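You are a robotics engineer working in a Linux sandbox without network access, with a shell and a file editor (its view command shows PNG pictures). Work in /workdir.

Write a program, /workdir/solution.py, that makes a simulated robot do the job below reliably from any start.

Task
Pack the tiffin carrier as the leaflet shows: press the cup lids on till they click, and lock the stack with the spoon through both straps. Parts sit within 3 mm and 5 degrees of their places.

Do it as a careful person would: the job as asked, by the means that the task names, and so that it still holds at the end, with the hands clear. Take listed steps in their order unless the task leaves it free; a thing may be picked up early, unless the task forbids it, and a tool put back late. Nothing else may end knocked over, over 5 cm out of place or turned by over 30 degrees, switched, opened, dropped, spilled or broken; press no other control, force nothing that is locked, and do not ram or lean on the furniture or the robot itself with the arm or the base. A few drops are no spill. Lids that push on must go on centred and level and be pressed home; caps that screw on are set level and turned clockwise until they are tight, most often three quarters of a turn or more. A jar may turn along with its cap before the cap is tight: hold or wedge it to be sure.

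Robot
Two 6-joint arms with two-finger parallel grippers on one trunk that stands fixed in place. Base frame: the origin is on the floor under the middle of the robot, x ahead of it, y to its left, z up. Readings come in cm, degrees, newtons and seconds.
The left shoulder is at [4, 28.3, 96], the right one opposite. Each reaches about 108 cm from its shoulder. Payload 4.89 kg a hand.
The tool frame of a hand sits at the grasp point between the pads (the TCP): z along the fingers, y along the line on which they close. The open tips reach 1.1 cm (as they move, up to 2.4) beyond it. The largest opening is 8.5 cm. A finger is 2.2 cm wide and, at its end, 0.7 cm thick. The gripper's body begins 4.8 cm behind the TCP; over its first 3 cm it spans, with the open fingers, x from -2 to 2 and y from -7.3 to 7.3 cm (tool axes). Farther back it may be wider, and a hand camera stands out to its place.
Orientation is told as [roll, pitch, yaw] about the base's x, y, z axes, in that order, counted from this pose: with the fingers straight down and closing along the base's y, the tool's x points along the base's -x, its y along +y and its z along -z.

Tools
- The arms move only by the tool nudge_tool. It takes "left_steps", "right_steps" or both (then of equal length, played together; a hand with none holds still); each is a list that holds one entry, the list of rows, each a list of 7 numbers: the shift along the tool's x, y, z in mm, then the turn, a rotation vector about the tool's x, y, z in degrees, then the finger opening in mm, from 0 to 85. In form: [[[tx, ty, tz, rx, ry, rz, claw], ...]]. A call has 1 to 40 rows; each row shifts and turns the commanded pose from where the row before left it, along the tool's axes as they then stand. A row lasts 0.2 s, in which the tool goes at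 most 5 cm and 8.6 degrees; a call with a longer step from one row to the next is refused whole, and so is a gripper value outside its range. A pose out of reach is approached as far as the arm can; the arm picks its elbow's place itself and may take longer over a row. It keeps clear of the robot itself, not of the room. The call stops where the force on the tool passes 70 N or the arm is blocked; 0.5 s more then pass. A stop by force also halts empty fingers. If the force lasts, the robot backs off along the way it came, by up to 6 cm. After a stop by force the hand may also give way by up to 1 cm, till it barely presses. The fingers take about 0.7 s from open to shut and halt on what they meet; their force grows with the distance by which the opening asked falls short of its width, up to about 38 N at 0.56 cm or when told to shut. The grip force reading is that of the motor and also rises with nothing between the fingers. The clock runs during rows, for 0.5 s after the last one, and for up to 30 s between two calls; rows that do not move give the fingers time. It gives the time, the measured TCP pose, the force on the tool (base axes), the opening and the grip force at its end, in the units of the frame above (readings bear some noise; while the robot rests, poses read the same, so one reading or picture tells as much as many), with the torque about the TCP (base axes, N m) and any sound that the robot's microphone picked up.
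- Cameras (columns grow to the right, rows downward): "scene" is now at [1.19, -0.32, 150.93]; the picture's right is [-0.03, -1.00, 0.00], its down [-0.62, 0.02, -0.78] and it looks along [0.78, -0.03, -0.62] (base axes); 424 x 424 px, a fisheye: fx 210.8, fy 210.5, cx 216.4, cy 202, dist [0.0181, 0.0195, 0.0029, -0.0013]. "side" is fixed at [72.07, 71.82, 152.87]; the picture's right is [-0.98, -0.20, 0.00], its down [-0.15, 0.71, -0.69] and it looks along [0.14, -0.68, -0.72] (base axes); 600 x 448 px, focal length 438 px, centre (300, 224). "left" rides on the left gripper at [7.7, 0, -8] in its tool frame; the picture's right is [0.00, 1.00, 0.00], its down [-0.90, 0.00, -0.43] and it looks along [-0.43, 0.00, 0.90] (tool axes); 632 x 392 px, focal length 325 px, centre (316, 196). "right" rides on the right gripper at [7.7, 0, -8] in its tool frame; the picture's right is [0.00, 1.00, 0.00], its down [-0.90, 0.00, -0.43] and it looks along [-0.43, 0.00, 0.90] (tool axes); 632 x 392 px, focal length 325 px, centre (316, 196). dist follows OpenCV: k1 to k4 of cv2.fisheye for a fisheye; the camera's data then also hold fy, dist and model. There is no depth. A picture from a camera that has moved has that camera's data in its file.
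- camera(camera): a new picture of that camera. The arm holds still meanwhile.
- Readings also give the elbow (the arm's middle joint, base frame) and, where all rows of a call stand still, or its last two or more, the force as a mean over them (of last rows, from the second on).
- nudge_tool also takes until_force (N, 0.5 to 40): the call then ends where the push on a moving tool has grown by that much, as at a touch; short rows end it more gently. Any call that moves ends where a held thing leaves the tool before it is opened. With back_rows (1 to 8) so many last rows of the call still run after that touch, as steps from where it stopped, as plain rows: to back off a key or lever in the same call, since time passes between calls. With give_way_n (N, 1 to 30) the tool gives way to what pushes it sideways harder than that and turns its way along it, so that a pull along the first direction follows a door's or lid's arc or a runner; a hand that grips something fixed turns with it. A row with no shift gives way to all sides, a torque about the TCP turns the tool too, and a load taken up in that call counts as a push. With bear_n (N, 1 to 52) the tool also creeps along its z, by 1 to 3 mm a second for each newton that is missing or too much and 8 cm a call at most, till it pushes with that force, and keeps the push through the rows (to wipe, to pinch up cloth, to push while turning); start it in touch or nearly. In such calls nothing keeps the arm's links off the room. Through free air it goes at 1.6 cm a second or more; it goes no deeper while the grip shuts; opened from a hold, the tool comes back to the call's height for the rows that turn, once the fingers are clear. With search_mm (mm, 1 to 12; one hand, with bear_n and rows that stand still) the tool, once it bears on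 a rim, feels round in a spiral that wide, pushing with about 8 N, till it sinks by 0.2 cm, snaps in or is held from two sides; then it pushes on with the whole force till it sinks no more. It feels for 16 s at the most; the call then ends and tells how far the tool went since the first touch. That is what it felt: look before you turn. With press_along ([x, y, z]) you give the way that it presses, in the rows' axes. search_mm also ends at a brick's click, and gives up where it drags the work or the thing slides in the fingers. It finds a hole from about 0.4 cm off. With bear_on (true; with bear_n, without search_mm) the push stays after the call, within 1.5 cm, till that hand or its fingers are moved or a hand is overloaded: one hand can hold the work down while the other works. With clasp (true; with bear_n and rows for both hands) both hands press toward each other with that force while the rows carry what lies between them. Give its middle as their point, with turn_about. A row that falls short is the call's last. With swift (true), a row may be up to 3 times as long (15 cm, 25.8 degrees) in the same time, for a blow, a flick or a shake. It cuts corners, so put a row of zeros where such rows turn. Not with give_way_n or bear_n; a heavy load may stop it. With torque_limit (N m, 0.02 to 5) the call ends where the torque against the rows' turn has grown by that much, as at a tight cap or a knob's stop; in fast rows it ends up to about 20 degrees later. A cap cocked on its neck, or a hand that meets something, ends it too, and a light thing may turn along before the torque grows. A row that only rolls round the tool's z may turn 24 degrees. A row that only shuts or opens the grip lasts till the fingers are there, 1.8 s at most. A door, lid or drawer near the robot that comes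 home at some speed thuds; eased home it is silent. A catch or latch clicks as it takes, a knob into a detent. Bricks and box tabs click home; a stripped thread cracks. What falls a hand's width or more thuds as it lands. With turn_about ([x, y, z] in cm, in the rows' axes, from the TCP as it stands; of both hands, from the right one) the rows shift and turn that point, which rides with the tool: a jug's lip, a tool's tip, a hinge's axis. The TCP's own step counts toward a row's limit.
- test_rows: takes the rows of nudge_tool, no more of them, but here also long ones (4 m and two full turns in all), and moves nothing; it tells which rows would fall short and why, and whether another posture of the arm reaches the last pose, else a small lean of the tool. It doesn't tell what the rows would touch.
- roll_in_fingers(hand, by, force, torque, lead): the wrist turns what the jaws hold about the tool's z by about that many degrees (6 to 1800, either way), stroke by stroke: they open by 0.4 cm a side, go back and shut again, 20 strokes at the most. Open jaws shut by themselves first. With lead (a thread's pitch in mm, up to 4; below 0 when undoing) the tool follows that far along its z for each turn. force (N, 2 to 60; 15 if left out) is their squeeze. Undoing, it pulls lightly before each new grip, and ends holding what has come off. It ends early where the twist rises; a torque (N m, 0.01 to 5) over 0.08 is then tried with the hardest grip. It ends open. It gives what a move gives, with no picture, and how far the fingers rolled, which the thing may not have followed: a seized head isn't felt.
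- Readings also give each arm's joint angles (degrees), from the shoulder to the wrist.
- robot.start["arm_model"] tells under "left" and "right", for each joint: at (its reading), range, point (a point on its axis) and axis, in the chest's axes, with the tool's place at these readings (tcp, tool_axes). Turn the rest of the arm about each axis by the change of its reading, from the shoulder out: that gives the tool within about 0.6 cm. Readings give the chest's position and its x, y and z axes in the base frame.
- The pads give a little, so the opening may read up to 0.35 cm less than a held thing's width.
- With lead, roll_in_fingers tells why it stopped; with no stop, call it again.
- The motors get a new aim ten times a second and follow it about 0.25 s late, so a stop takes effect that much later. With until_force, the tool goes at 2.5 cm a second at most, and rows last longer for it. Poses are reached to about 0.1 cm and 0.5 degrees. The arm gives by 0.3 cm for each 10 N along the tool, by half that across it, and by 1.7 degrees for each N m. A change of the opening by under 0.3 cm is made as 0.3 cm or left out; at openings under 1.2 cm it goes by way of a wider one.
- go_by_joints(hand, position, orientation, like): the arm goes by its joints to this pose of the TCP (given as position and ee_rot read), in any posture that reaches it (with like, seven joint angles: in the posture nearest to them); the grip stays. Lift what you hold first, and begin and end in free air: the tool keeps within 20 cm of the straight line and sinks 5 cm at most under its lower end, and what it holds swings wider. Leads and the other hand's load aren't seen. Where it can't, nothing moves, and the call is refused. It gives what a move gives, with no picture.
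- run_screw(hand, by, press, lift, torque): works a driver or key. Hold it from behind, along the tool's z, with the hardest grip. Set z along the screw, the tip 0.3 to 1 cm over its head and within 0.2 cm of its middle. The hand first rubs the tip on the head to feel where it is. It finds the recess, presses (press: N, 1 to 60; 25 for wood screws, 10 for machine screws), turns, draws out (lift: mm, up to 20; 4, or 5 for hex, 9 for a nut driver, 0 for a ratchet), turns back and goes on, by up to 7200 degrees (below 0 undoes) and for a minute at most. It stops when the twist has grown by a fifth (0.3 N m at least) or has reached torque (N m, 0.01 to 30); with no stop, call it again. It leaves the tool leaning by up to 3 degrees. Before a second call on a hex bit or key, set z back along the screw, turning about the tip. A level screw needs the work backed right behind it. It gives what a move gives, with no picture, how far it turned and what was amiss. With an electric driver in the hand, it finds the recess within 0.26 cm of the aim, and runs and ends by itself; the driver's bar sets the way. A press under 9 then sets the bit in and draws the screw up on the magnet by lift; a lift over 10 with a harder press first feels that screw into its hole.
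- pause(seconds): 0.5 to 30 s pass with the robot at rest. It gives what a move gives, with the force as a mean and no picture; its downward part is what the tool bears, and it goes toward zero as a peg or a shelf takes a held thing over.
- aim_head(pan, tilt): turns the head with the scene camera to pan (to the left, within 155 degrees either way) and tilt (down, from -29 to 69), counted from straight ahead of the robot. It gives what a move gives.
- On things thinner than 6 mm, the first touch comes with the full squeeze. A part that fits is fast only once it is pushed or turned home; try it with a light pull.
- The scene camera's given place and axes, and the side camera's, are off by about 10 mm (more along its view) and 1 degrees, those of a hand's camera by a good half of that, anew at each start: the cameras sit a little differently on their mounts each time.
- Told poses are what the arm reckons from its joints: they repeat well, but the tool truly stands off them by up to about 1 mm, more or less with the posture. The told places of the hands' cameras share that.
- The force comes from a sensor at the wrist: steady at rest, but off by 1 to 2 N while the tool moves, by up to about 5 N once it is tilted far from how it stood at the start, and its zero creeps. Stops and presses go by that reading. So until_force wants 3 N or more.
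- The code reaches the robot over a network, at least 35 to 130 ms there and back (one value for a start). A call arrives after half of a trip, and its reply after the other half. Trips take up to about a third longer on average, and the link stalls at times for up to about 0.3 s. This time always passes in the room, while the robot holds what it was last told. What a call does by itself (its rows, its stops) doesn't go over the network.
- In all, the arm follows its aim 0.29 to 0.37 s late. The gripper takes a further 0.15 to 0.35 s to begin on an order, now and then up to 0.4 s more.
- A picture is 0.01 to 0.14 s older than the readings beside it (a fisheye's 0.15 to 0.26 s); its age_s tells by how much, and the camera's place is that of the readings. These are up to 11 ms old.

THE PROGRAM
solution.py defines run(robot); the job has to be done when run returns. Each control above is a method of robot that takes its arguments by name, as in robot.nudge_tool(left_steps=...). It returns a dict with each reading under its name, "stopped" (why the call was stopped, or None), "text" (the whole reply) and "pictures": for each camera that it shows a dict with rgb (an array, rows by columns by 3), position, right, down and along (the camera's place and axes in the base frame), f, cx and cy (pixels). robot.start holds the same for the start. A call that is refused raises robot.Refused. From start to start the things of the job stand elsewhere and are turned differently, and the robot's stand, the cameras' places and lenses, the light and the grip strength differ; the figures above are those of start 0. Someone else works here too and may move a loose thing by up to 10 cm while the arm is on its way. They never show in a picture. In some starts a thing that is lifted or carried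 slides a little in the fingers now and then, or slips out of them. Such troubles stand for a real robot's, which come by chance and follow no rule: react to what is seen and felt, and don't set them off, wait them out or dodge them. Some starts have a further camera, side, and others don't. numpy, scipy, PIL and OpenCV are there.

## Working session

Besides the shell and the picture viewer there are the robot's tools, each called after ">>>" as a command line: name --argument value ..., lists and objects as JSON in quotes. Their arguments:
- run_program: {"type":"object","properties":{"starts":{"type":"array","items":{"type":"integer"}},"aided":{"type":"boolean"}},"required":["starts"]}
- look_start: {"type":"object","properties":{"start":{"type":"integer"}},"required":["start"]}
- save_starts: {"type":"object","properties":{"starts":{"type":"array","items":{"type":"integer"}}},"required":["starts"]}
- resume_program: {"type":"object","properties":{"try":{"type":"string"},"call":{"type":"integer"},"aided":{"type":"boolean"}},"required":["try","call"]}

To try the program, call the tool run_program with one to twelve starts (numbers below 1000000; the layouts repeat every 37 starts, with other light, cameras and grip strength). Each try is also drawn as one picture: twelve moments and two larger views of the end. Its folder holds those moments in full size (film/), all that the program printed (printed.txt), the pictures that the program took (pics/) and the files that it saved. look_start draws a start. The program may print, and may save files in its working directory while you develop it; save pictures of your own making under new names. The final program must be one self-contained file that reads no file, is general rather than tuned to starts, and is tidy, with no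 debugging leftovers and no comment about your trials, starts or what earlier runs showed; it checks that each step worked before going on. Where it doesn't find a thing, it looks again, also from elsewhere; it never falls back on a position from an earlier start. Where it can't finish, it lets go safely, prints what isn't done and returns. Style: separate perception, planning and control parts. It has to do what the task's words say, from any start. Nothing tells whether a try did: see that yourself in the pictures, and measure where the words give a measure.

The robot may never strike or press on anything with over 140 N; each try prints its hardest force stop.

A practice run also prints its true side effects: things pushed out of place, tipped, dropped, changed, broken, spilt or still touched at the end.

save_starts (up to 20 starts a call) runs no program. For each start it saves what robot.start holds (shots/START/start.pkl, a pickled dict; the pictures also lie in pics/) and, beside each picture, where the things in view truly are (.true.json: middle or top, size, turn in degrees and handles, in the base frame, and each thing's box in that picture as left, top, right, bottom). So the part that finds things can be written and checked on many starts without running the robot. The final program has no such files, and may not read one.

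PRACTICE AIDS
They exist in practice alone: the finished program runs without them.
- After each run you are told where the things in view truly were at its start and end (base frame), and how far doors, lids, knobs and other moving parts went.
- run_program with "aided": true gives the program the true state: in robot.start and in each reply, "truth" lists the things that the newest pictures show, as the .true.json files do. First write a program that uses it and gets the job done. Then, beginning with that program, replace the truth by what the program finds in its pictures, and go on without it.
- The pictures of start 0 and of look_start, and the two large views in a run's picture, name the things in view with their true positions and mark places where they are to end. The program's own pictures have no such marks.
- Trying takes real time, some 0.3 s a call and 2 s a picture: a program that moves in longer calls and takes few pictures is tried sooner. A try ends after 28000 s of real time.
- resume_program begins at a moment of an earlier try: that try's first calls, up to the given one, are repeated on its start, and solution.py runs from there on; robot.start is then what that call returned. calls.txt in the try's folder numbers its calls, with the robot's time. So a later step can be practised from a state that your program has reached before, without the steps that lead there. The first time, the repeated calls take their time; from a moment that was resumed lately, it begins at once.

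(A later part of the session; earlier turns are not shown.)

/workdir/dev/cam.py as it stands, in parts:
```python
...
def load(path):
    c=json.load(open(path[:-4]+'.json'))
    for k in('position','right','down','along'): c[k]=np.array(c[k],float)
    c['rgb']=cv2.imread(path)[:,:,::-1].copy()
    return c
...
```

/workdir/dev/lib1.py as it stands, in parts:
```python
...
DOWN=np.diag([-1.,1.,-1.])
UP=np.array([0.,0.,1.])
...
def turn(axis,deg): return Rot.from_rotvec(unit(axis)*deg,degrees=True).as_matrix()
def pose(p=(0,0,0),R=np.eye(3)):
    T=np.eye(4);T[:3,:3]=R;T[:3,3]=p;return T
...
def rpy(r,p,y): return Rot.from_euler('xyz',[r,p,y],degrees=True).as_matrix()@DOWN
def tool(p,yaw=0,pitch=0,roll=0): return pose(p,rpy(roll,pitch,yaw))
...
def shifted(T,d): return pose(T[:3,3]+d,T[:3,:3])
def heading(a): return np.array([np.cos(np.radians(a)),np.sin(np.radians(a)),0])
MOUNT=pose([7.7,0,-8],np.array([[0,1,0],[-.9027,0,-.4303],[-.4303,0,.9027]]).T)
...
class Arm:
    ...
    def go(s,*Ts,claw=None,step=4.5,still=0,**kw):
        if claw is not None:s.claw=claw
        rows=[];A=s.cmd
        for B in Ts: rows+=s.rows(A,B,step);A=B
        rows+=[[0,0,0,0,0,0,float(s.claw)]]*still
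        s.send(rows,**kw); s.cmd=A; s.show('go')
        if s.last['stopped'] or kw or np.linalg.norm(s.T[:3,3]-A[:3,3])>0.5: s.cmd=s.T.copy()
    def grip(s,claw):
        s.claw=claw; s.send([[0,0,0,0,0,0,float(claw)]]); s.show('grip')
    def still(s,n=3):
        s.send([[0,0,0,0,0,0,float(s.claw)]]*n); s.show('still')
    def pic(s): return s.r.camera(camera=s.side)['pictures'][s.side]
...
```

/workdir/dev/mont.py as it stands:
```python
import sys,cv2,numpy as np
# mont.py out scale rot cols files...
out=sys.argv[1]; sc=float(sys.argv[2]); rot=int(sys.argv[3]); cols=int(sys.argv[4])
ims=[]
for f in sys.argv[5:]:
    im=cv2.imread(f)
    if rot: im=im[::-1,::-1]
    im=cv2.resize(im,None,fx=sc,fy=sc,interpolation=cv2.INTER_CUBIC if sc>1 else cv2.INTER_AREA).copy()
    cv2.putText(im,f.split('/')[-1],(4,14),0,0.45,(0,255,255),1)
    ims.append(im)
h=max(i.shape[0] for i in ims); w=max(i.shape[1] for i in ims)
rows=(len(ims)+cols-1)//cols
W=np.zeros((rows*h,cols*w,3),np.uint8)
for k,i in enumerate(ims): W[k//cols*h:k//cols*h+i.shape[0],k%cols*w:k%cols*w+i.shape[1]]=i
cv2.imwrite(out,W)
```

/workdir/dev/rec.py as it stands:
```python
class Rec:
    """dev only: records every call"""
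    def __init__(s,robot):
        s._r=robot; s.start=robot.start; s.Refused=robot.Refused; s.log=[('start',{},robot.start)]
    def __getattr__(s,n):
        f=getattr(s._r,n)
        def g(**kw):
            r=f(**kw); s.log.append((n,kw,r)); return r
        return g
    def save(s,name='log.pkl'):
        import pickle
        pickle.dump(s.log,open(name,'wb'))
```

View /workdir/pics/m1.png

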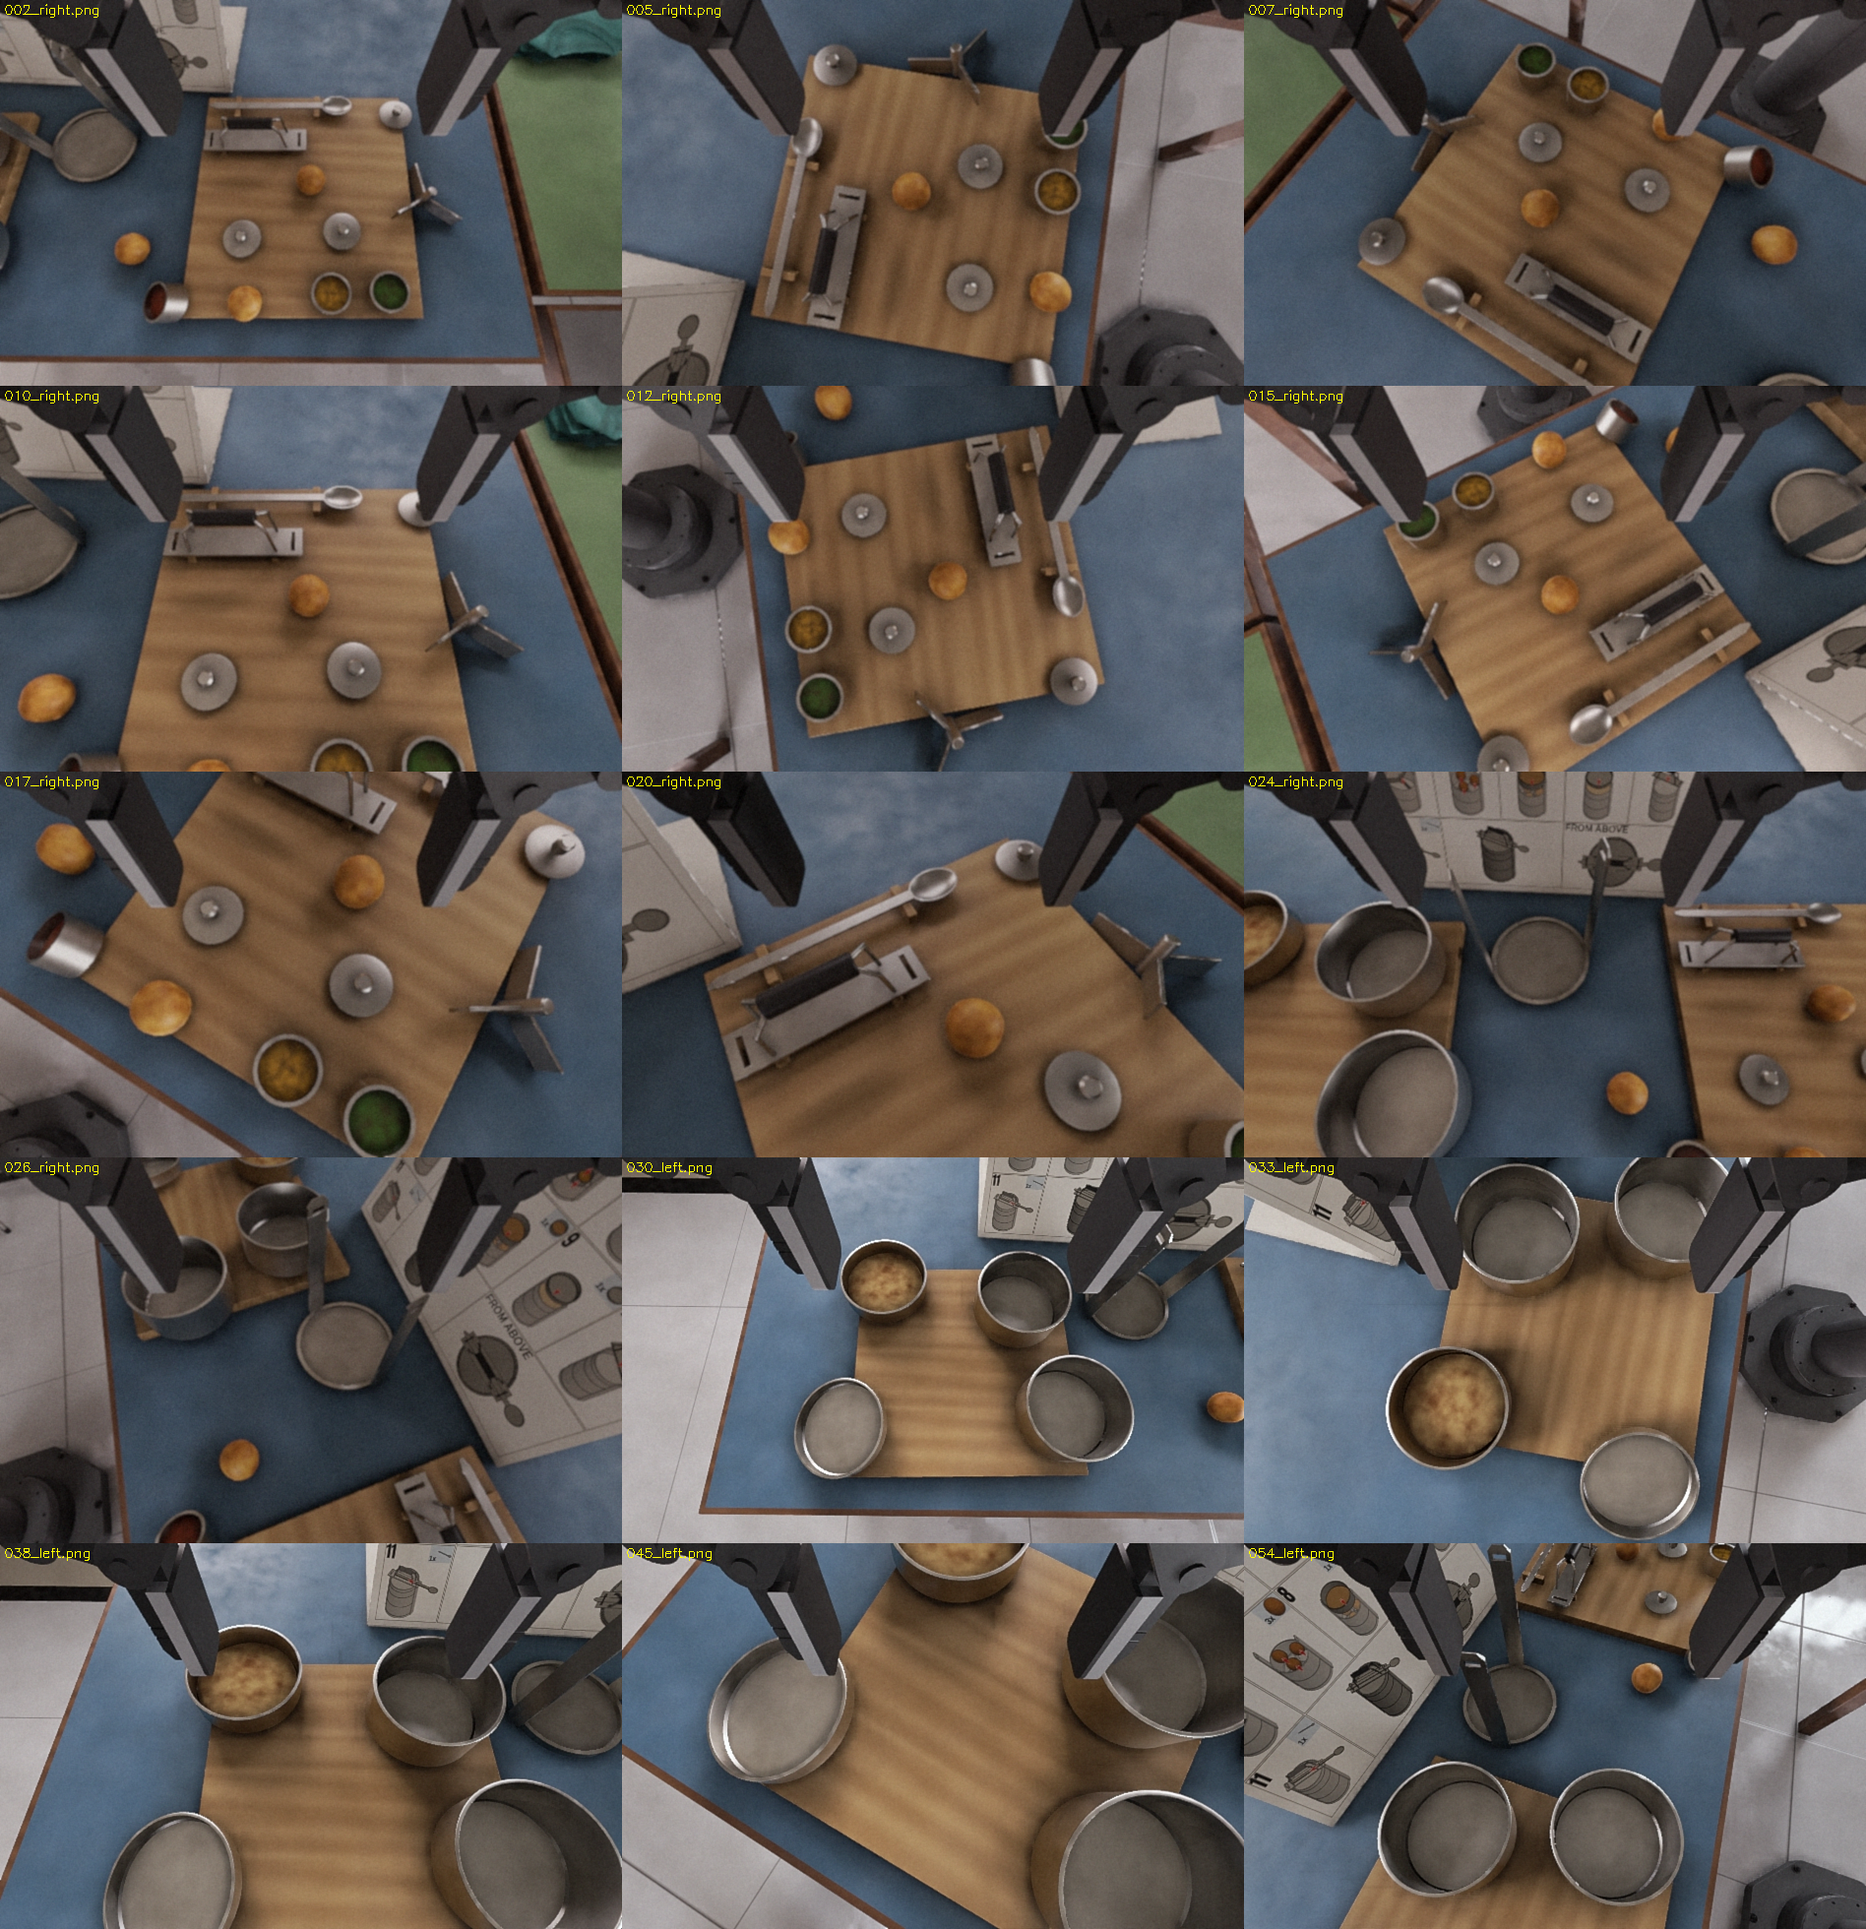

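```bash
cd /workdir; cat > dev/calib_test.py <<'EOF'
import sys,pickle,time; sys.path.insert(0,'/workdir/dev')
from lib1 import *
from scipy.optimize import least_squares
def views(run,side):
    log=pickle.load(open(run+'/log.pkl','rb')); out=[];last=None
    for n,kw,r in log:
        if 'right_position' in r: last=r
        if n=='camera' and kw['camera']==side:
            p=r['pictures'][side]
            C=pose(p['position'],np.array([p['right'],p['down'],p['along']]).T)
            U,_,Vt=np.linalg.svd(C[:3,:3]);C[:3,:3]=U@Vt
            T=pose(last[side+'_position'],rpy(*last[side+'_ee_rot']))
            out.append(dict(rgb=p['rgb'],C=C,T=T,f=p['f']))
    return out,log[0][2].get('truth')
def feats(v):
    g=cv2.cvtColor(v['rgb'],cv2.COLOR_RGB2GRAY)
    g=np.clip(np.sqrt(g/np.percentile(g,98))*235,0,255).astype(np.uint8)
    k,d=cv2.SIFT_create(contrastThreshold=0.015,enable_precise_upscale=True).detectAndCompute(g,None)
    d=np.sqrt(d/d.sum(1,keepdims=True))
    uv=np.array([a.pt for a in k]); sz=np.array([a.size for a in k])
    return uv,d,sz
def rays(uv,f=325.3,k1=0):
    x=(uv+0.5-[316,196])/f; x=x*(1+k1*(x*x).sum(1,keepdims=True))
    r=np.c_[x,np.ones(len(uv))]; return r/np.linalg.norm(r,axis=1,keepdims=True)
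def delta(x): return pose(x[:3],Rot.from_rotvec(x[3:6],degrees=True).as_matrix())
def epi(A,B,ra,rb):
    a=ra@A[:3,:3].T;b=rb@B[:3,:3].T;t=B[:3,3]-A[:3,3]
    n=np.cross(a,b); e=n@t
    g=np.sqrt((np.cross(t,a)**2).sum(1)+(np.cross(t,b)**2).sum(1))
    da=(np.cross(t,b)*n).sum(1)/(n*n).sum(1)
    return e/g*325,da
def matches(V):
    F=[feats(v) for v in V];M=[]
    for i in range(len(V)):
        for j in range(i):
            S=F[i][1]@F[j][1].T
            b=S.argmax(1); s1=S.max(1); S2=S.copy();S2[np.arange(len(b)),b]=0; s2=S2.max(1)
            ok=(np.sqrt(np.maximum(2-2*s1,0))<0.8*np.sqrt(2-2*s2))&(S.argmax(0)[b]==np.arange(len(b)))&(F[i][2]<12)
            a,c=F[i][0][ok],F[j][0][b[ok]]
            if not ok.any(): continue
            e,d=epi(V[i]['C'],V[j]['C'],rays(a),rays(c))
            ok=(abs(e)<15)&(d>17)&(np.linalg.norm(a-c,axis=1)>3)
            if ok.sum()>3: M.append((i,j,a[ok],c[ok]))
    return M
def solve(V,M,key='C',extra=False,free=False):
    base=[v['C'] if key=='C' else pose((v['T']@MOUNT)[:3,3],v['C'][:3,:3]) for v in V]
    def res(x):
        D=delta(x);f=325.3*(1+x[6]/100*extra);k1=x[7]/100*extra
        Cs=[B@D for B in base]
        if free: Cs=[C@delta(x[8+6*i:14+6*i]) for i,C in enumerate(Cs)]
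        r=[epi(Cs[i],Cs[j],rays(a,f,k1),rays(c,f,k1))[0] for i,j,a,c in M]
        return np.concatenate(r+[x[:8]*0.1]+([x[8:]*5] if free else []))
    x=np.zeros(8+(6*len(V) if free else 0))
    for sc in(3,1,0.5): x=least_squares(res,x,loss='cauchy',f_scale=sc).x
    r=res(x); return x,np.median(abs(r)),(abs(r)<1).sum(),len(r)
if __name__=='__main__':
  np.set_printoptions(precision=3,suppress=True,linewidth=200)
  for run in sys.argv[1:]:
    for side in('right','left'):
        V,_=views(run,side); t=time.time(); M=matches(V)
        print(run,side,time.time()-t)
        for key in'CT':
            print('  ',key,*solve(V,M,key))
        print('  extra',*solve(V,M,'C',True))
        x,*r=solve(V,M,'C',True,True); print('  free',x[:8],r,x[8:].reshape(-1,6).std(0))
EOF
python3 dev/calib_test.py runs/008_start6 runs/008_start22 runs/008_start0
```

```text
runs/008_start6 right 0.4289252758026123
   C [ 0.345  0.435 -1.436  0.103 -0.325 -0.734  0.     0.   ] 0.3319903026886696 706 921
   T [ 0.322  0.472 -1.37   0.152 -0.307 -0.742  0.     0.   ] 0.31732054448049307 709 921
  extra [ 0.351  0.445 -1.512  0.117 -0.333 -0.72   0.241 -0.127] 0.3301153285085912 708 921
  free [ 0.358  0.448 -1.751  0.108 -0.35  -0.751  0.966 -0.42 ] [np.float64(0.2562352979974575), np.int64(775), 981] [0.028 0.014 0.049 0.029 0.022 0.054]
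runs/008_start6 left 0.39052891731262207
   C [ 0.033 -0.591  0.082 -0.642 -0.147  0.442  0.     0.   ] 0.4195439774886732 507 704
   T [ 0.049 -0.576  0.126 -0.622 -0.168  0.454  0.     0.   ] 0.3790936299739991 510 704
  extra [ 0.048 -0.533  0.051 -0.551 -0.165  0.414 -0.524 -0.412] 0.39679786784053755 507 704
  free [ 0.086 -0.556 -0.424 -0.658 -0.238  0.406  1.423 -0.696] [np.float64(0.26804375035310024), np.int64(576), 764] [0.041 0.036 0.067 0.031 0.066 0.04 ]
runs/008_start22 right 0.7162928581237793
   C [-0.47   0.126  0.106 -0.637  0.217  0.029  0.     0.   ] 0.49636206355342977 1118 1639
   T [-0.481  0.134  0.131 -0.644  0.239 -0.034  0.     0.   ] 0.4955986072940087 1118 1639
  extra [-0.476  0.122 -0.072 -0.64   0.225  0.02   0.541 -0.266] 0.4942118401093848 1126 1639
  free [-0.521  0.083 -0.833 -0.794  0.315 -0.487  3.842 -1.19 ] [np.float64(0.438830200067031), np.int64(1184), 1699] [0.064 0.131 0.04  0.369 0.332 0.119]
runs/008_start22 left 0.4798600673675537
   C [ 0.719  0.089 -0.211 -0.203  0.078 -0.678  0.     0.   ] 0.3084081838183155 840 1126
   T [ 0.723  0.098 -0.211 -0.184  0.076 -0.702  0.     0.   ] 0.30585453067143215 841 1126
  extra [ 0.721  0.098 -0.032 -0.195  0.077 -0.673 -0.371  0.356] 0.3004580702554014 840 1126
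  free [     0.001     -0.001 -12417.98      -0.015      0.004     -0.004 103944.665     -0.   ] [np.float64(0.008753592720202066), np.int64(1184), 1186] [0.    0.    0.    0.017 0.024 0.   ]
runs/008_start0 right 0.6370115280151367
   C [ 0.217  0.547 -0.322  0.043 -0.077  0.149  0.     0.   ] 0.42692558697106175 1358 1883
   T [ 0.207  0.558 -0.313  0.06  -0.055  0.112  0.     0.   ] 0.41005568177840357 1369 1883
  extra [ 0.217  0.541 -0.436  0.035 -0.077  0.136  0.353 -0.163] 0.41664451485180226 1365 1883
  free [ 0.22   0.579 -0.357  0.088 -0.091  0.299  1.137 -0.789] [np.float64(0.37085158906453786), np.int64(1441), 1943] [0.036 0.281 0.048 0.322 0.221 0.032]
runs/008_start0 left 0.4288661479949951
   C [ 0.026  0.236  0.21  -0.416 -0.602  0.453  0.     0.   ] 0.3375197820156626 723 1042
   T [ 0.015  0.212  0.27  -0.443 -0.594  0.409  0.     0.   ] 0.33433179935143 722 1042
  extra [ 0.018  0.232  0.117 -0.421 -0.587  0.432  0.211 -0.206] 0.342171094613284 725 1042
  free [    -0.001     -0.    -15785.356     -0.014      0.006      0.08  125692.664     -0.   ] [np.float64(0.0071659136814551565), np.int64(1100), 1102] [0.    0.    0.    0.017 0.025 0.   ]
```

```bash
cd /workdir; python3 - <<'EOF'
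import sys; sys.path.insert(0,'dev')
from calib_test import *
out=[]
for run,side in(('6','right'),('6','left'),('22','right'),('0','left')):
    V,_=views('runs/008_start'+run,side)
    A=np.array([v['rgb'] for v in V]).astype(np.float32)
    m=A.mean(0)
    out.append(np.clip((m[225:392,60:600]/255)**0.7*280,0,255).astype(np.uint8))
im=np.vstack(out)[:,:,::-1]
cv2.imwrite('pics/m1.png',cv2.resize(im,None,fx=2.6,fy=2.6,interpolation=cv2.INTER_CUBIC))
EOF
```

```text
(no output)
```

View /workdir/pics/m1.png

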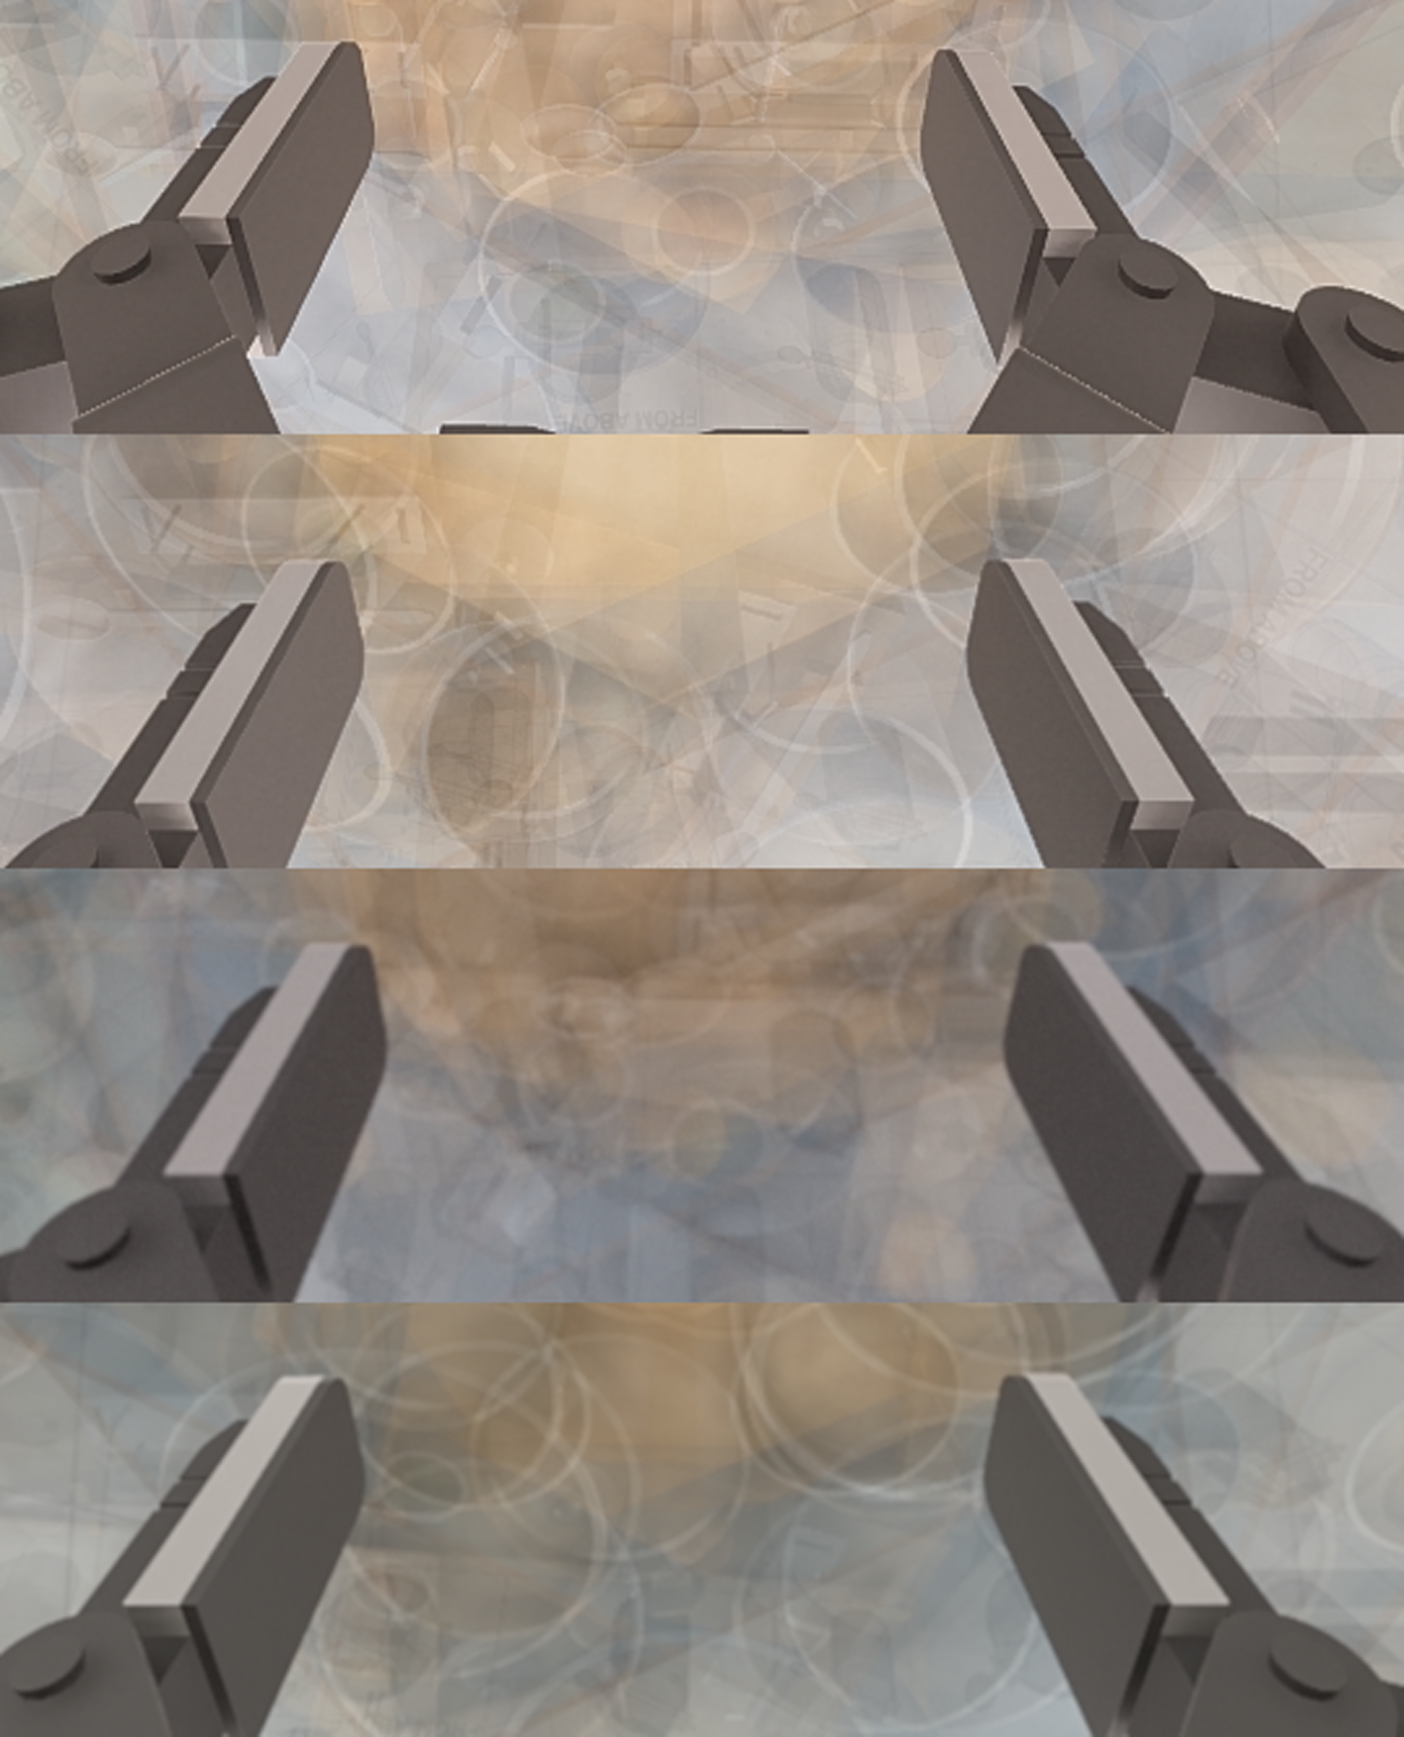

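```bash
cd /workdir; cat >> dev/lib1.py <<'EOF'
def tip(w): return 1.1+np.sqrt(5.75**2-(3.7-(8.54-w)/2)**2)-4.4
def oriented(yaw,lean=0): return turn(UP,yaw)@turn([0,1,0],lean)@DOWN
def tips_at(p,R,w): return pose(np.array(p,float)-R[:,2]*tip(w),R)
def truth(r,name,near):
    c=[t for t in r['truth'] if t['name']==name]
    t=min(c,key=lambda t:np.linalg.norm(np.array(t['centre'][:2])-near[:2])); return t
def tell(arm,*names):
    r=arm.r.camera(camera=arm.side)
    for t in r.get('truth',[]):
        if any(n in t['name'] for n in names): print('    ',t['name'],t['centre'],t['yaw'],t['tilt'],t['foot_top_z'])
    return r
EOF
cat > dev/wrap.py <<'EOF'
def run(robot):
    import contextlib,traceback
    robot=Rec(robot)
    with open('out.txt','w') as f, contextlib.redirect_stdout(f):
        try: main(robot)
        except Exception: print(traceback.format_exc())
    robot.save()
EOF
cat > dev/e1.py <<'EOF'
def main(robot):
    R=Arm(robot,'right');L=Arm(robot,'left')
    fc=np.array([75.9,-6.5,0]); fy=-54
    L.go(tool([55,30,108]))
    p=fc+6.4*heading(fy)+[0,0,90.0]
    G=tips_at(p,oriented(fy+90),0.3)
    R.go(shifted(G,[0,0,12]),claw=25); R.go(shifted(G,[0,0,4])); R.pic(); R.go(G,until_force=5); R.grip(0); R.still()
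    new=np.array([72,-3.,0]); M=pose(new,turn(UP,-36))@pose(-fc)
    R.go(shifted(G,[0,0,1.5]),step=1); R.still(); R.go(shifted(M@G,[0,0,1.5]),step=1.5); tell(R,'frame')
    R.go(shifted(M@G,[0,0,-0.3]),until_force=4,step=0.3); R.still(); R.grip(25); R.go(shifted(R.cmd,[0,0,8])); R.go(tool([60,-30,105]),claw=85); r=tell(R,'frame')
    # tin
    tc=np.array([69.5,13.8,81.6]); G=tips_at(tc+5.95*heading(180)-[0,0,2.5],oriented(90),0.3)
    L.go(shifted(G,[0,0,14]),claw=25); L.go(shifted(G,[0,0,4]));L.go(G,until_force=5); L.still(); L.grip(0); L.still()
    L.go(shifted(G,[0,0,4]),step=1);L.still(); tell(L,'deep')
    P=shifted(G,np.array([72,-3,80.4])-tc)
    L.go(shifted(G,[0,0,18]),shifted(P,[0,0,19.2]),still=2); tell(L,'deep','frame'); R.pic()
    L.go(shifted(P,[0,0,1.5]),until_force=5); L.still(); tell(L,'deep','frame')
    L.go(shifted(P,[0,0,-0.5]),until_force=5,step=0.2); L.still(); tell(L,'deep','frame')
    L.grip(20); L.go(shifted(L.cmd,[0,0,18])); L.go(tool([55,30,108]),claw=85); tell(L,'deep','frame')
EOF
cat dev/lib1.py dev/rec.py dev/e1.py dev/wrap.py > solution.py
```

```text
(no output)
```

>>> run_program --starts '[6]' --aided true

```text
start 6: the program ran to its end; ended at 62 s after 39 calls; force stops 0; side effects: none; picture: runs/009_start6/film.png
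truly, at the start (base frame, cm): tiffin frame middle [75.9, -6.5, 83.2], turned -54.0 degrees; deep tiffin tin middle [69.5, 13.8, 78.6], turned 151.0 degrees; tiffin cover middle [65.5, 41.8, 76.6], turned -159.0 degrees; flatbread tin middle [83.3, 42.0, 77.4], turned -164.0 degrees; relish cup middle [64.9, -21.5, 77.1], turned 91.0 degrees; tiffin divider middle [83.9, -41.1, 77.4], turned 1.0 degrees; fried dumpling middle [79.8, -20.8, 77.4], turned 91.0 degrees; relish cup middle [65.0, -29.3, 77.1], turned 91.0 degrees; deep tiffin tin middle [85.6, 11.8, 78.3], turned -179.0 degrees; fried dumpling middle [79.9, -27.6, 77.4], turned 131.0 degrees; tiffin handle middle [86.5, -26.2, 79.1], turned -89.0 degrees; relish cup middle [70.7, -38.1, 77.1], turned 33.0 degrees; fried dumpling middle [80.0, -34.4, 77.4], turned 171.0 degrees; locking spoon middle [92.3, -29.6, 76.7], turned -89.0 degrees; relish cup lid middle [72.6, -21.4, 76.7], turned 91.0 degrees; relish cup lid middle [72.7, -29.2, 76.7], turned 91.0 degrees
truly, at the end (base frame, cm): tiffin frame middle [84.4, -4.9, 83.2], turned -52.0 degrees; deep tiffin tin middle [72.1, -3.1, 77.0], turned 150.0 degrees; tiffin cover middle [65.5, 41.8, 76.6], turned -159.0 degrees; flatbread tin middle [83.3, 42.0, 77.4], turned -164.0 degrees; relish cup middle [64.9, -21.5, 77.1], turned 91.0 degrees; tiffin divider middle [83.9, -41.1, 77.4], turned 1.0 degrees; fried dumpling middle [79.8, -20.8, 77.4], turned 91.0 degrees; relish cup middle [65.0, -29.3, 77.1], turned 91.0 degrees; deep tiffin tin middle [85.6, 11.8, 78.3], turned -179.0 degrees; fried dumpling middle [79.9, -27.6, 77.4], turned 131.0 degrees; tiffin handle middle [86.5, -26.2, 79.1], turned -89.0 degrees; relish cup middle [70.7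, -38.1, 77.1], turned 33.0 degrees; fried dumpling middle [80.0, -34.4, 77.4], turned 171.0 degrees; locking spoon middle [92.3, -29.6, 76.7], turned -89.0 degrees; relish cup lid middle [72.6, -21.4, 76.7], turned 91.0 degrees; relish cup lid middle [72.7, -29.2, 76.7], turned 91.0 degrees
```

```bash
cd /workdir; cat $(ls -d runs/* | tail -1)/out.txt
```

```text
[1] go left cmd [ 55.  30. 108.] [0. 0. 0.] at [54.92, 29.95, 108.03] [-0.5, 0.1, 0.3] F [ 0.4 -0.8 -0.2] M [0.12, 0.03, -0.01] w 8.53 0.0  
[2] go right cmd [ 79.66 -11.68 104.43] [ 0.  0. 36.] at [79.69, -11.83, 104.42] [-0.2, 0.0, 35.9] F [ 0.4 -0.2  0. ] M [0.03, 0.07, 0.01] w 2.56 0.0  
[3] go right cmd [ 79.66 -11.68  96.43] [ 0.  0. 36.] at [79.71, -11.74, 96.4] [-0.2, 0.0, 35.9] F [-0.5 -0.4 -0.1] M [0.06, -0.06, 0.03] w 2.52 0.0  
[5] go right cmd [ 79.66 -11.68  92.43] [ 0.  0. 36.] at [79.68, -11.72, 92.47] [-0.2, -0.1, 35.9] F [ 0.1 -0.4  0.5] M [0.04, 0.01, -0.01] w 2.52 0.1  
[6] grip right cmd [ 79.68 -11.72  92.47] [-0.2 -0.1 35.9] at [79.68, -11.72, 92.47] [-0.2, -0.1, 35.9] F [ 0.03 -0.15  0.26] M [0.01, 0.01, 0.0] w 0.0 22.9  
[7] still right cmd [ 79.68 -11.72  92.47] [-0.2 -0.1 35.9] at [79.68, -11.72, 92.47] [-0.2, -0.1, 35.9] F [ 0.05 -0.15  0.26] M [0.03, 0.0, 0.0] w 0.0 22.6  
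[8] go right cmd [ 79.66 -11.68  93.93] [ 0.  0. 36.] at [79.67, -11.63, 93.89] [-0.2, -0.1, 35.9] F [-0.3 -0.7 -0.7] M [0.09, -0.05, -0.02] w 0.0 23.1  
[9] still right cmd [ 79.66 -11.68  93.93] [ 0.  0. 36.] at [79.66, -11.61, 93.9] [-0.2, -0.1, 35.9] F [-0.06 -0.36 -0.59] M [0.06, -0.04, -0.02] w 0.0 23.1  
[10] go right cmd [72.   -9.4  93.93] [0. 0. 0.] at [71.98, -9.36, 93.93] [0.1, 0.1, -0.1] F [ 0.2 -0.2  0.3] M [0.04, 0.02, -0.01] w 0.0 23.0  
     tiffin frame [84.4, -4.9, 83.2] -52.0 0 [74.0, 92.5]
[12] go right cmd [72.   -9.4  92.13] [0. 0. 0.] at [72.0, -9.37, 92.12] [0.1, 0.1, 0.0] F [-0.1 -0.2  0.2] M [0.02, -0.01, 0.03] w 0.0 23.1  
[13] still right cmd [72.   -9.37 92.12] [ 0.1  0.1 -0. ] at [72.0, -9.37, 92.15] [0.1, 0.1, 0.0] F [-0.14 -0.14  0.49] M [0.03, -0.05, 0.02] w 0.0 23.5  
[14] grip right cmd [72.   -9.37 92.12] [ 0.1  0.1 -0. ] at [72.0, -9.37, 92.14] [0.1, 0.1, 0.0] F [-0.12 -0.13  0.46] M [0.03, 0.01, 0.02] w 2.48 0.0  
[15] go right cmd [ 72.    -9.37 100.12] [ 0.1  0.1 -0. ] at [72.01, -9.35, 100.12] [0.2, 0.1, 0.0] F [-0.1 -0.5 -0.5] M [0.07, -0.02, -0.02] w 2.48 0.0  
[16] go right cmd [ 60. -30. 105.] [0. 0. 0.] at [60.04, -30.05, 105.0] [0.0, -0.1, 0.0] F [ 0.9 -0.1 -0.3] M [0.01, 0.13, 0.01] w 8.53 0.1  
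     tiffin frame [84.4, -4.9, 83.2] -52.0 0 [74.0, 92.5]
[18] go left cmd [63.55 13.8  95.53] [ 0.  0. 90.] at [63.55, 13.82, 95.51] [-0.1, 0.0, 90.1] F [0.  0.1 0.6] M [-0.01, 0.02, 0.0] w 2.52 0.0  
[19] go left cmd [63.55 13.8  85.53] [ 0.  0. 90.] at [63.55, 13.82, 85.5] [0.0, 0.0, 90.1] F [-0.2  0.   0.5] M [0.01, -0.03, 0.0] w 2.52 0.1  
[20] go left cmd [63.55 13.8  81.53] [ 0.  0. 90.] at [63.57, 13.81, 81.51] [-0.1, 0.0, 90.1] F [ 0.1 -0.1  0.3] M [0.02, 0.03, 0.01] w 2.52 0.0  
[21] still left cmd [63.57 13.81 81.51] [-0.1  0.  90.1] at [63.57, 13.8, 81.52] [-0.1, 0.0, 90.1] F [ 0.16 -0.3   0.36] M [0.04, 0.04, 0.0] w 2.52 0.0  
[22] grip left cmd [63.57 13.81 81.51] [-0.1  0.  90.1] at [63.57, 13.81, 81.51] [0.0, 0.0, 90.1] F [ 0.17 -0.25  0.35] M [0.02, 0.07, 0.0] w 0.36 27.9  
[23] still left cmd [63.57 13.81 81.51] [-0.1  0.  90.1] at [63.57, 13.81, 81.51] [0.0, 0.0, 90.1] F [ 0.27 -0.21  0.34] M [0.05, 0.07, 0.0] w 0.36 28.1  
[24] go left cmd [63.55 13.8  85.53] [ 0.  0. 90.] at [63.51, 13.82, 85.53] [0.0, 0.0, 90.1] F [ 0.2 -0.2 -1.7] M [0.03, 0.1, 0.01] w 0.36 28.3  
[25] still left cmd [63.55 13.8  85.53] [ 0.  0. 90.] at [63.52, 13.82, 85.51] [0.0, 0.0, 90.1] F [ 0.38 -0.31 -1.66] M [0.04, 0.13, 0.0] w 0.36 28.3  
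     deep tiffin tin [69.5, 13.8, 82.6] 151.0 0 [79.6, 85.6]
     deep tiffin tin [85.6, 11.8, 78.3] -179.0 14 [73.8, 82.7]
[27] go left cmd [66.05 -3.   99.53] [ 0.  0. 90.] at [65.98, -3.0, 99.51] [0.1, 0.0, 90.1] F [ 0.58 -0.58 -1.2 ] M [-0.01, 0.13, 0.0] w 0.36 28.0  
     tiffin frame [84.4, -4.9, 83.2] -52.0 0 [74.0, 92.5]
     deep tiffin tin [71.9, -3.0, 96.6] 151.0 0 [93.6, 99.6]
     deep tiffin tin [85.6, 11.8, 78.3] -179.0 14 [73.8, 82.7]
[30] go left cmd [66.05 -3.   81.83] [ 0.  0. 90.] at [65.99, -2.96, 81.82] [0.1, -0.1, 90.1] F [-0.1 -0.7 -1.5] M [0.1, 0.04, 0.02] w 0.36 27.9  
[31] still left cmd [65.99 -2.96 81.82] [ 0.1 -0.1 90.1] at [66.0, -2.96, 81.84] [0.1, 0.0, 90.1] F [-0.07 -0.52 -1.42] M [0.09, 0.04, 0.03] w 0.36 28.6  
     tiffin frame [84.4, -4.9, 83.2] -52.0 0 [74.0, 92.5]
     deep tiffin tin [71.9, -3.0, 78.9] 151.0 0 [75.9, 81.9]
     deep tiffin tin [85.6, 11.8, 78.3] -179.0 14 [73.8, 82.7]
[33] go left cmd [66.05 -3.   79.83] [ 0.  0. 90.] at [66.13, -3.01, 79.91] [0.0, 0.0, 90.1] F [0.2 0.2 0.5] M [-0.02, 0.05, 0.0] w 0.36 27.7  
[34] still left cmd [66.13 -3.01 79.91] [ 0.   0.  90.1] at [66.13, -3.01, 79.91] [0.0, 0.0, 90.1] F [0.36 0.42 0.85] M [-0.02, 0.02, 0.03] w 0.36 28.4  
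     tiffin frame [84.4, -4.9, 83.2] -52.0 0 [74.0, 92.5]
     deep tiffin tin [72.1, -3.0, 77.0] 151.0 0 [74.0, 80.0]
     deep tiffin tin [85.6, 11.8, 78.3] -179.0 14 [73.8, 82.7]
[36] grip left cmd [66.13 -3.01 79.91] [ 0.   0.  90.1] at [66.12, -2.99, 79.83] [0.0, 0.0, 89.8] F [ 0.17 -0.02  1.01] M [0.02, 0.01, 0.01] w 1.99 0.1  
[37] go left cmd [66.13 -3.01 97.91] [ 0.   0.  90.1] at [66.08, -2.99, 97.85] [-0.1, 0.1, 89.8] F [ 0.4 -0.4 -0.4] M [0.06, 0.05, -0.01] w 1.99 0.0  
[38] go left cmd [ 55.  30. 108.] [0. 0. 0.] at [55.1, 30.09, 107.88] [-0.4, 0.0, -0.3] F [ 0.5 -0.5 -0.2] M [0.06, 0.05, -0.01] w 8.48 0.0  
     tiffin frame [84.4, -4.9, 83.2] -52.0 0 [74.0, 92.5]
     deep tiffin tin [72.1, -3.1, 77.0] 150.0 0 [74.0, 80.0]
     deep tiffin tin [85.6, 11.8, 78.3] -179.0 14 [73.8, 82.7]
```

```bash
cd /workdir; python3 - <<'EOF'
import pickle
log=pickle.load(open('runs/009_start6/log.pkl','rb'))
for i,(n,kw,r) in enumerate(log[:12]):
    print(i,n,r.get('time_s'),[(t['centre'],t['yaw']) for t in r.get('truth',[]) if 'frame' in t['name']])
EOF
P=runs/009_start6/pics; python3 dev/mont.py pics/m1.png 1 1 3 $(ls $P/*_right.png | sed -n '2p;3p') $(ls $P/*_left.png | sed -n '2p')
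```

```text
0 start 0.0 [([75.9, -6.5, 83.2], -54.0)]
1 nudge_tool 1.7 [([75.9, -6.5, 83.2], -54.0)]
2 nudge_tool 4.9 [([75.9, -6.5, 83.2], -54.0)]
3 nudge_tool 6.8 [([84.4, -4.9, 83.2], -52.0)]
4 camera None [([84.4, -4.9, 83.2], -52.0)]
5 nudge_tool 9.2 [([84.4, -4.9, 83.2], -52.0)]
6 nudge_tool 10.5 [([84.4, -4.9, 83.2], -52.0)]
7 nudge_tool 11.8 [([84.4, -4.9, 83.2], -52.0)]
8 nudge_tool 12.8 [([84.4, -4.9, 83.2], -52.0)]
9 nudge_tool 14.1 [([84.4, -4.9, 83.2], -52.0)]
10 nudge_tool 16.1 [([84.4, -4.9, 83.2], -52.0)]
11 camera None [([84.4, -4.9, 83.2], -52.0)]
```

View /workdir/pics/m1.png

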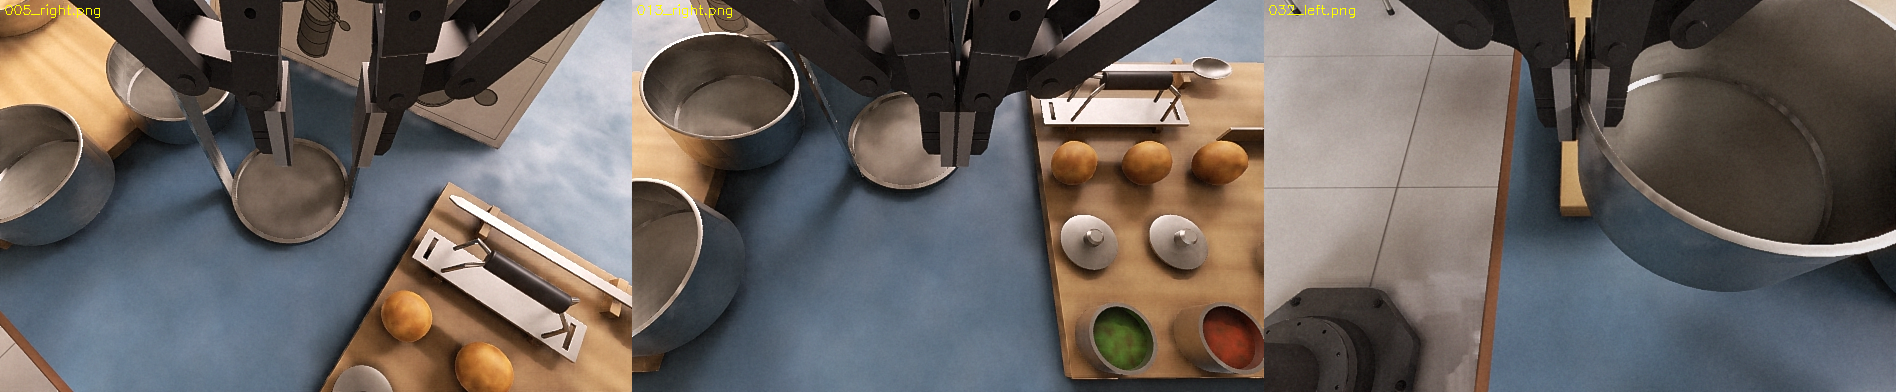

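```bash
cd /workdir; cat > dev/e1.py <<'EOF'
def main(robot):
    R=Arm(robot,'right');L=Arm(robot,'left')
    fc=np.array([75.9,-6.5,0]); fy=-54
    L.go(tool([55,30,108]))
    for k in range(2):
        p=fc+6.4*heading(fy)+[0,0,90.0]
        G=tips_at(p,oriented(fy+90),0.3)
        R.go(shifted(G,[0,0,12]),claw=25); R.go(shifted(G,[0,0,4])); t=truth(tell(R,'frame'),'tiffin frame',fc)
        fc=np.array(t['centre'])*[1,1,0]; fy=t['yaw']
    R.go(G,until_force=5); R.grip(0); R.still()
    new=np.array([72,-3.,0]); M=pose(new,turn(UP,-90-fy))@pose(-fc)
    R.go(shifted(G,[0,0,1.5]),step=1); R.still(); R.go(shifted(M@G,[0,0,1.5]),step=1.5); tell(R,'frame')
    R.go(shifted(M@G,[0,0,-0.3]),until_force=4,step=0.3); R.still(); R.grip(25); R.go(shifted(R.cmd,[0,0,8])); R.go(tool([60,-30,105]),claw=85); r=tell(R,'frame')
    fc=np.array(truth(r,'tiffin frame',fc)['centre'])*[1,1,0]
    # tin
    tc=np.array([69.5,13.8,81.6]); G=tips_at(tc+5.95*heading(180)-[0,0,2.5],oriented(90),0.3)
    L.go(shifted(G,[0,0,14]),claw=25); L.go(shifted(G,[0,0,4]));L.go(G,until_force=5); L.grip(0)
    L.go(shifted(G,[0,0,4]),step=1); tell(L,'deep')
    P=shifted(G,fc+[0,0,80.4]-tc)
    L.go(shifted(G,[0,0,18]),shifted(P,[0,0,19.2]),still=2); tell(L,'deep','frame'); R.pic()
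    L.go(shifted(P,[0,0,1.5]),until_force=5); L.still(); tell(L,'deep','frame')
    L.go(shifted(P,[0,0,-0.8]),until_force=5,step=0.2); L.still(); tell(L,'deep','frame')
    L.grip(20); L.go(shifted(L.cmd,[0,0,18])); L.go(tool([55,30,108]),claw=85); r=tell(L,'deep','frame')
    t=truth(r,'deep tiffin tin',fc); tc=np.array(t['centre'])
    # green cup at bearing 0 (frame +y), no lean
    cc=np.array([64.9,-21.5,78.6]); G=tips_at(cc-[0,0,1.3],oriented(0),4.7)
    R.go(shifted(G,[0,0,12]),claw=62); R.go(shifted(G,[0,0,4])); tell(R,'cup'); R.go(G,until_force=5); R.grip(0); R.go(shifted(G,[0,0,19]));tell(R,'cup')
    P=shifted(G,np.r_[tc[:2]+[2.9,0],t['foot_top_z'][0]+0.3+3]-cc)
    R.go(shifted(P,[0,0,19])); R.go(shifted(P,[0,0,8]),until_force=5);R.pic(); R.go(shifted(P,[0,0,-0.8]),until_force=4,step=0.3); R.still(); tell(R,'cup','deep','frame')
    R.grip(54); R.still(); R.go(shifted(R.cmd,[0,0,19]));tell(R,'cup','deep','frame')
EOF
cat dev/lib1.py dev/rec.py dev/e1.py dev/wrap.py > solution.py
```

```text
(no output)
```

>>> run_program --starts '[6]' --aided true

```text
start 6: the program ran to its end; ended at 90 s after 56 calls; force stops 0; side effects: none; picture: runs/010_start6/film.png
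truly, at the start (base frame, cm): tiffin frame middle [75.9, -6.5, 83.2], turned -54.0 degrees; deep tiffin tin middle [69.5, 13.8, 78.6], turned 151.0 degrees; tiffin cover middle [65.5, 41.8, 76.6], turned -159.0 degrees; flatbread tin middle [83.3, 42.0, 77.4], turned -164.0 degrees; relish cup middle [64.9, -21.5, 77.1], turned 91.0 degrees; tiffin divider middle [83.9, -41.1, 77.4], turned 1.0 degrees; fried dumpling middle [79.8, -20.8, 77.4], turned 91.0 degrees; relish cup middle [65.0, -29.3, 77.1], turned 91.0 degrees; deep tiffin tin middle [85.6, 11.8, 78.3], turned -179.0 degrees; fried dumpling middle [79.9, -27.6, 77.4], turned 131.0 degrees; tiffin handle middle [86.5, -26.2, 79.1], turned -89.0 degrees; relish cup middle [70.7, -38.1, 77.1], turned 33.0 degrees; fried dumpling middle [80.0, -34.4, 77.4], turned 171.0 degrees; locking spoon middle [92.3, -29.6, 76.7], turned -89.0 degrees; relish cup lid middle [72.6, -21.4, 76.7], turned 91.0 degrees; relish cup lid middle [72.7, -29.2, 76.7], turned 91.0 degrees
truly, at the end (base frame, cm): tiffin frame middle [71.9, -3.1, 83.2], turned -90.0 degrees; deep tiffin tin middle [71.9, -3.2, 77.4], turned 150.0 degrees; tiffin cover middle [65.5, 41.8, 76.6], turned -159.0 degrees; flatbread tin middle [83.3, 42.0, 77.4], turned -164.0 degrees; relish cup middle [75.0, -3.2, 76.4], turned 91.0 degrees; tiffin divider middle [83.9, -41.1, 77.4], turned 1.0 degrees; fried dumpling middle [79.8, -20.8, 77.4], turned 91.0 degrees; relish cup middle [65.0, -29.3, 77.1], turned 91.0 degrees; deep tiffin tin middle [85.6, 11.8, 78.3], turned -179.0 degrees; fried dumpling middle [79.9, -27.6, 77.4], turned 131.0 degrees; tiffin handle middle [86.5, -26.2, 79.1], turned -89.0 degrees; relish cup middle [70.7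, -38.1, 77.1], turned 33.0 degrees; fried dumpling middle [80.0, -34.4, 77.4], turned 171.0 degrees; locking spoon middle [92.3, -29.6, 76.7], turned -89.0 degrees; relish cup lid middle [72.6, -21.4, 76.7], turned 91.0 degrees; relish cup lid middle [72.7, -29.2, 76.7], turned 91.0 degrees
```

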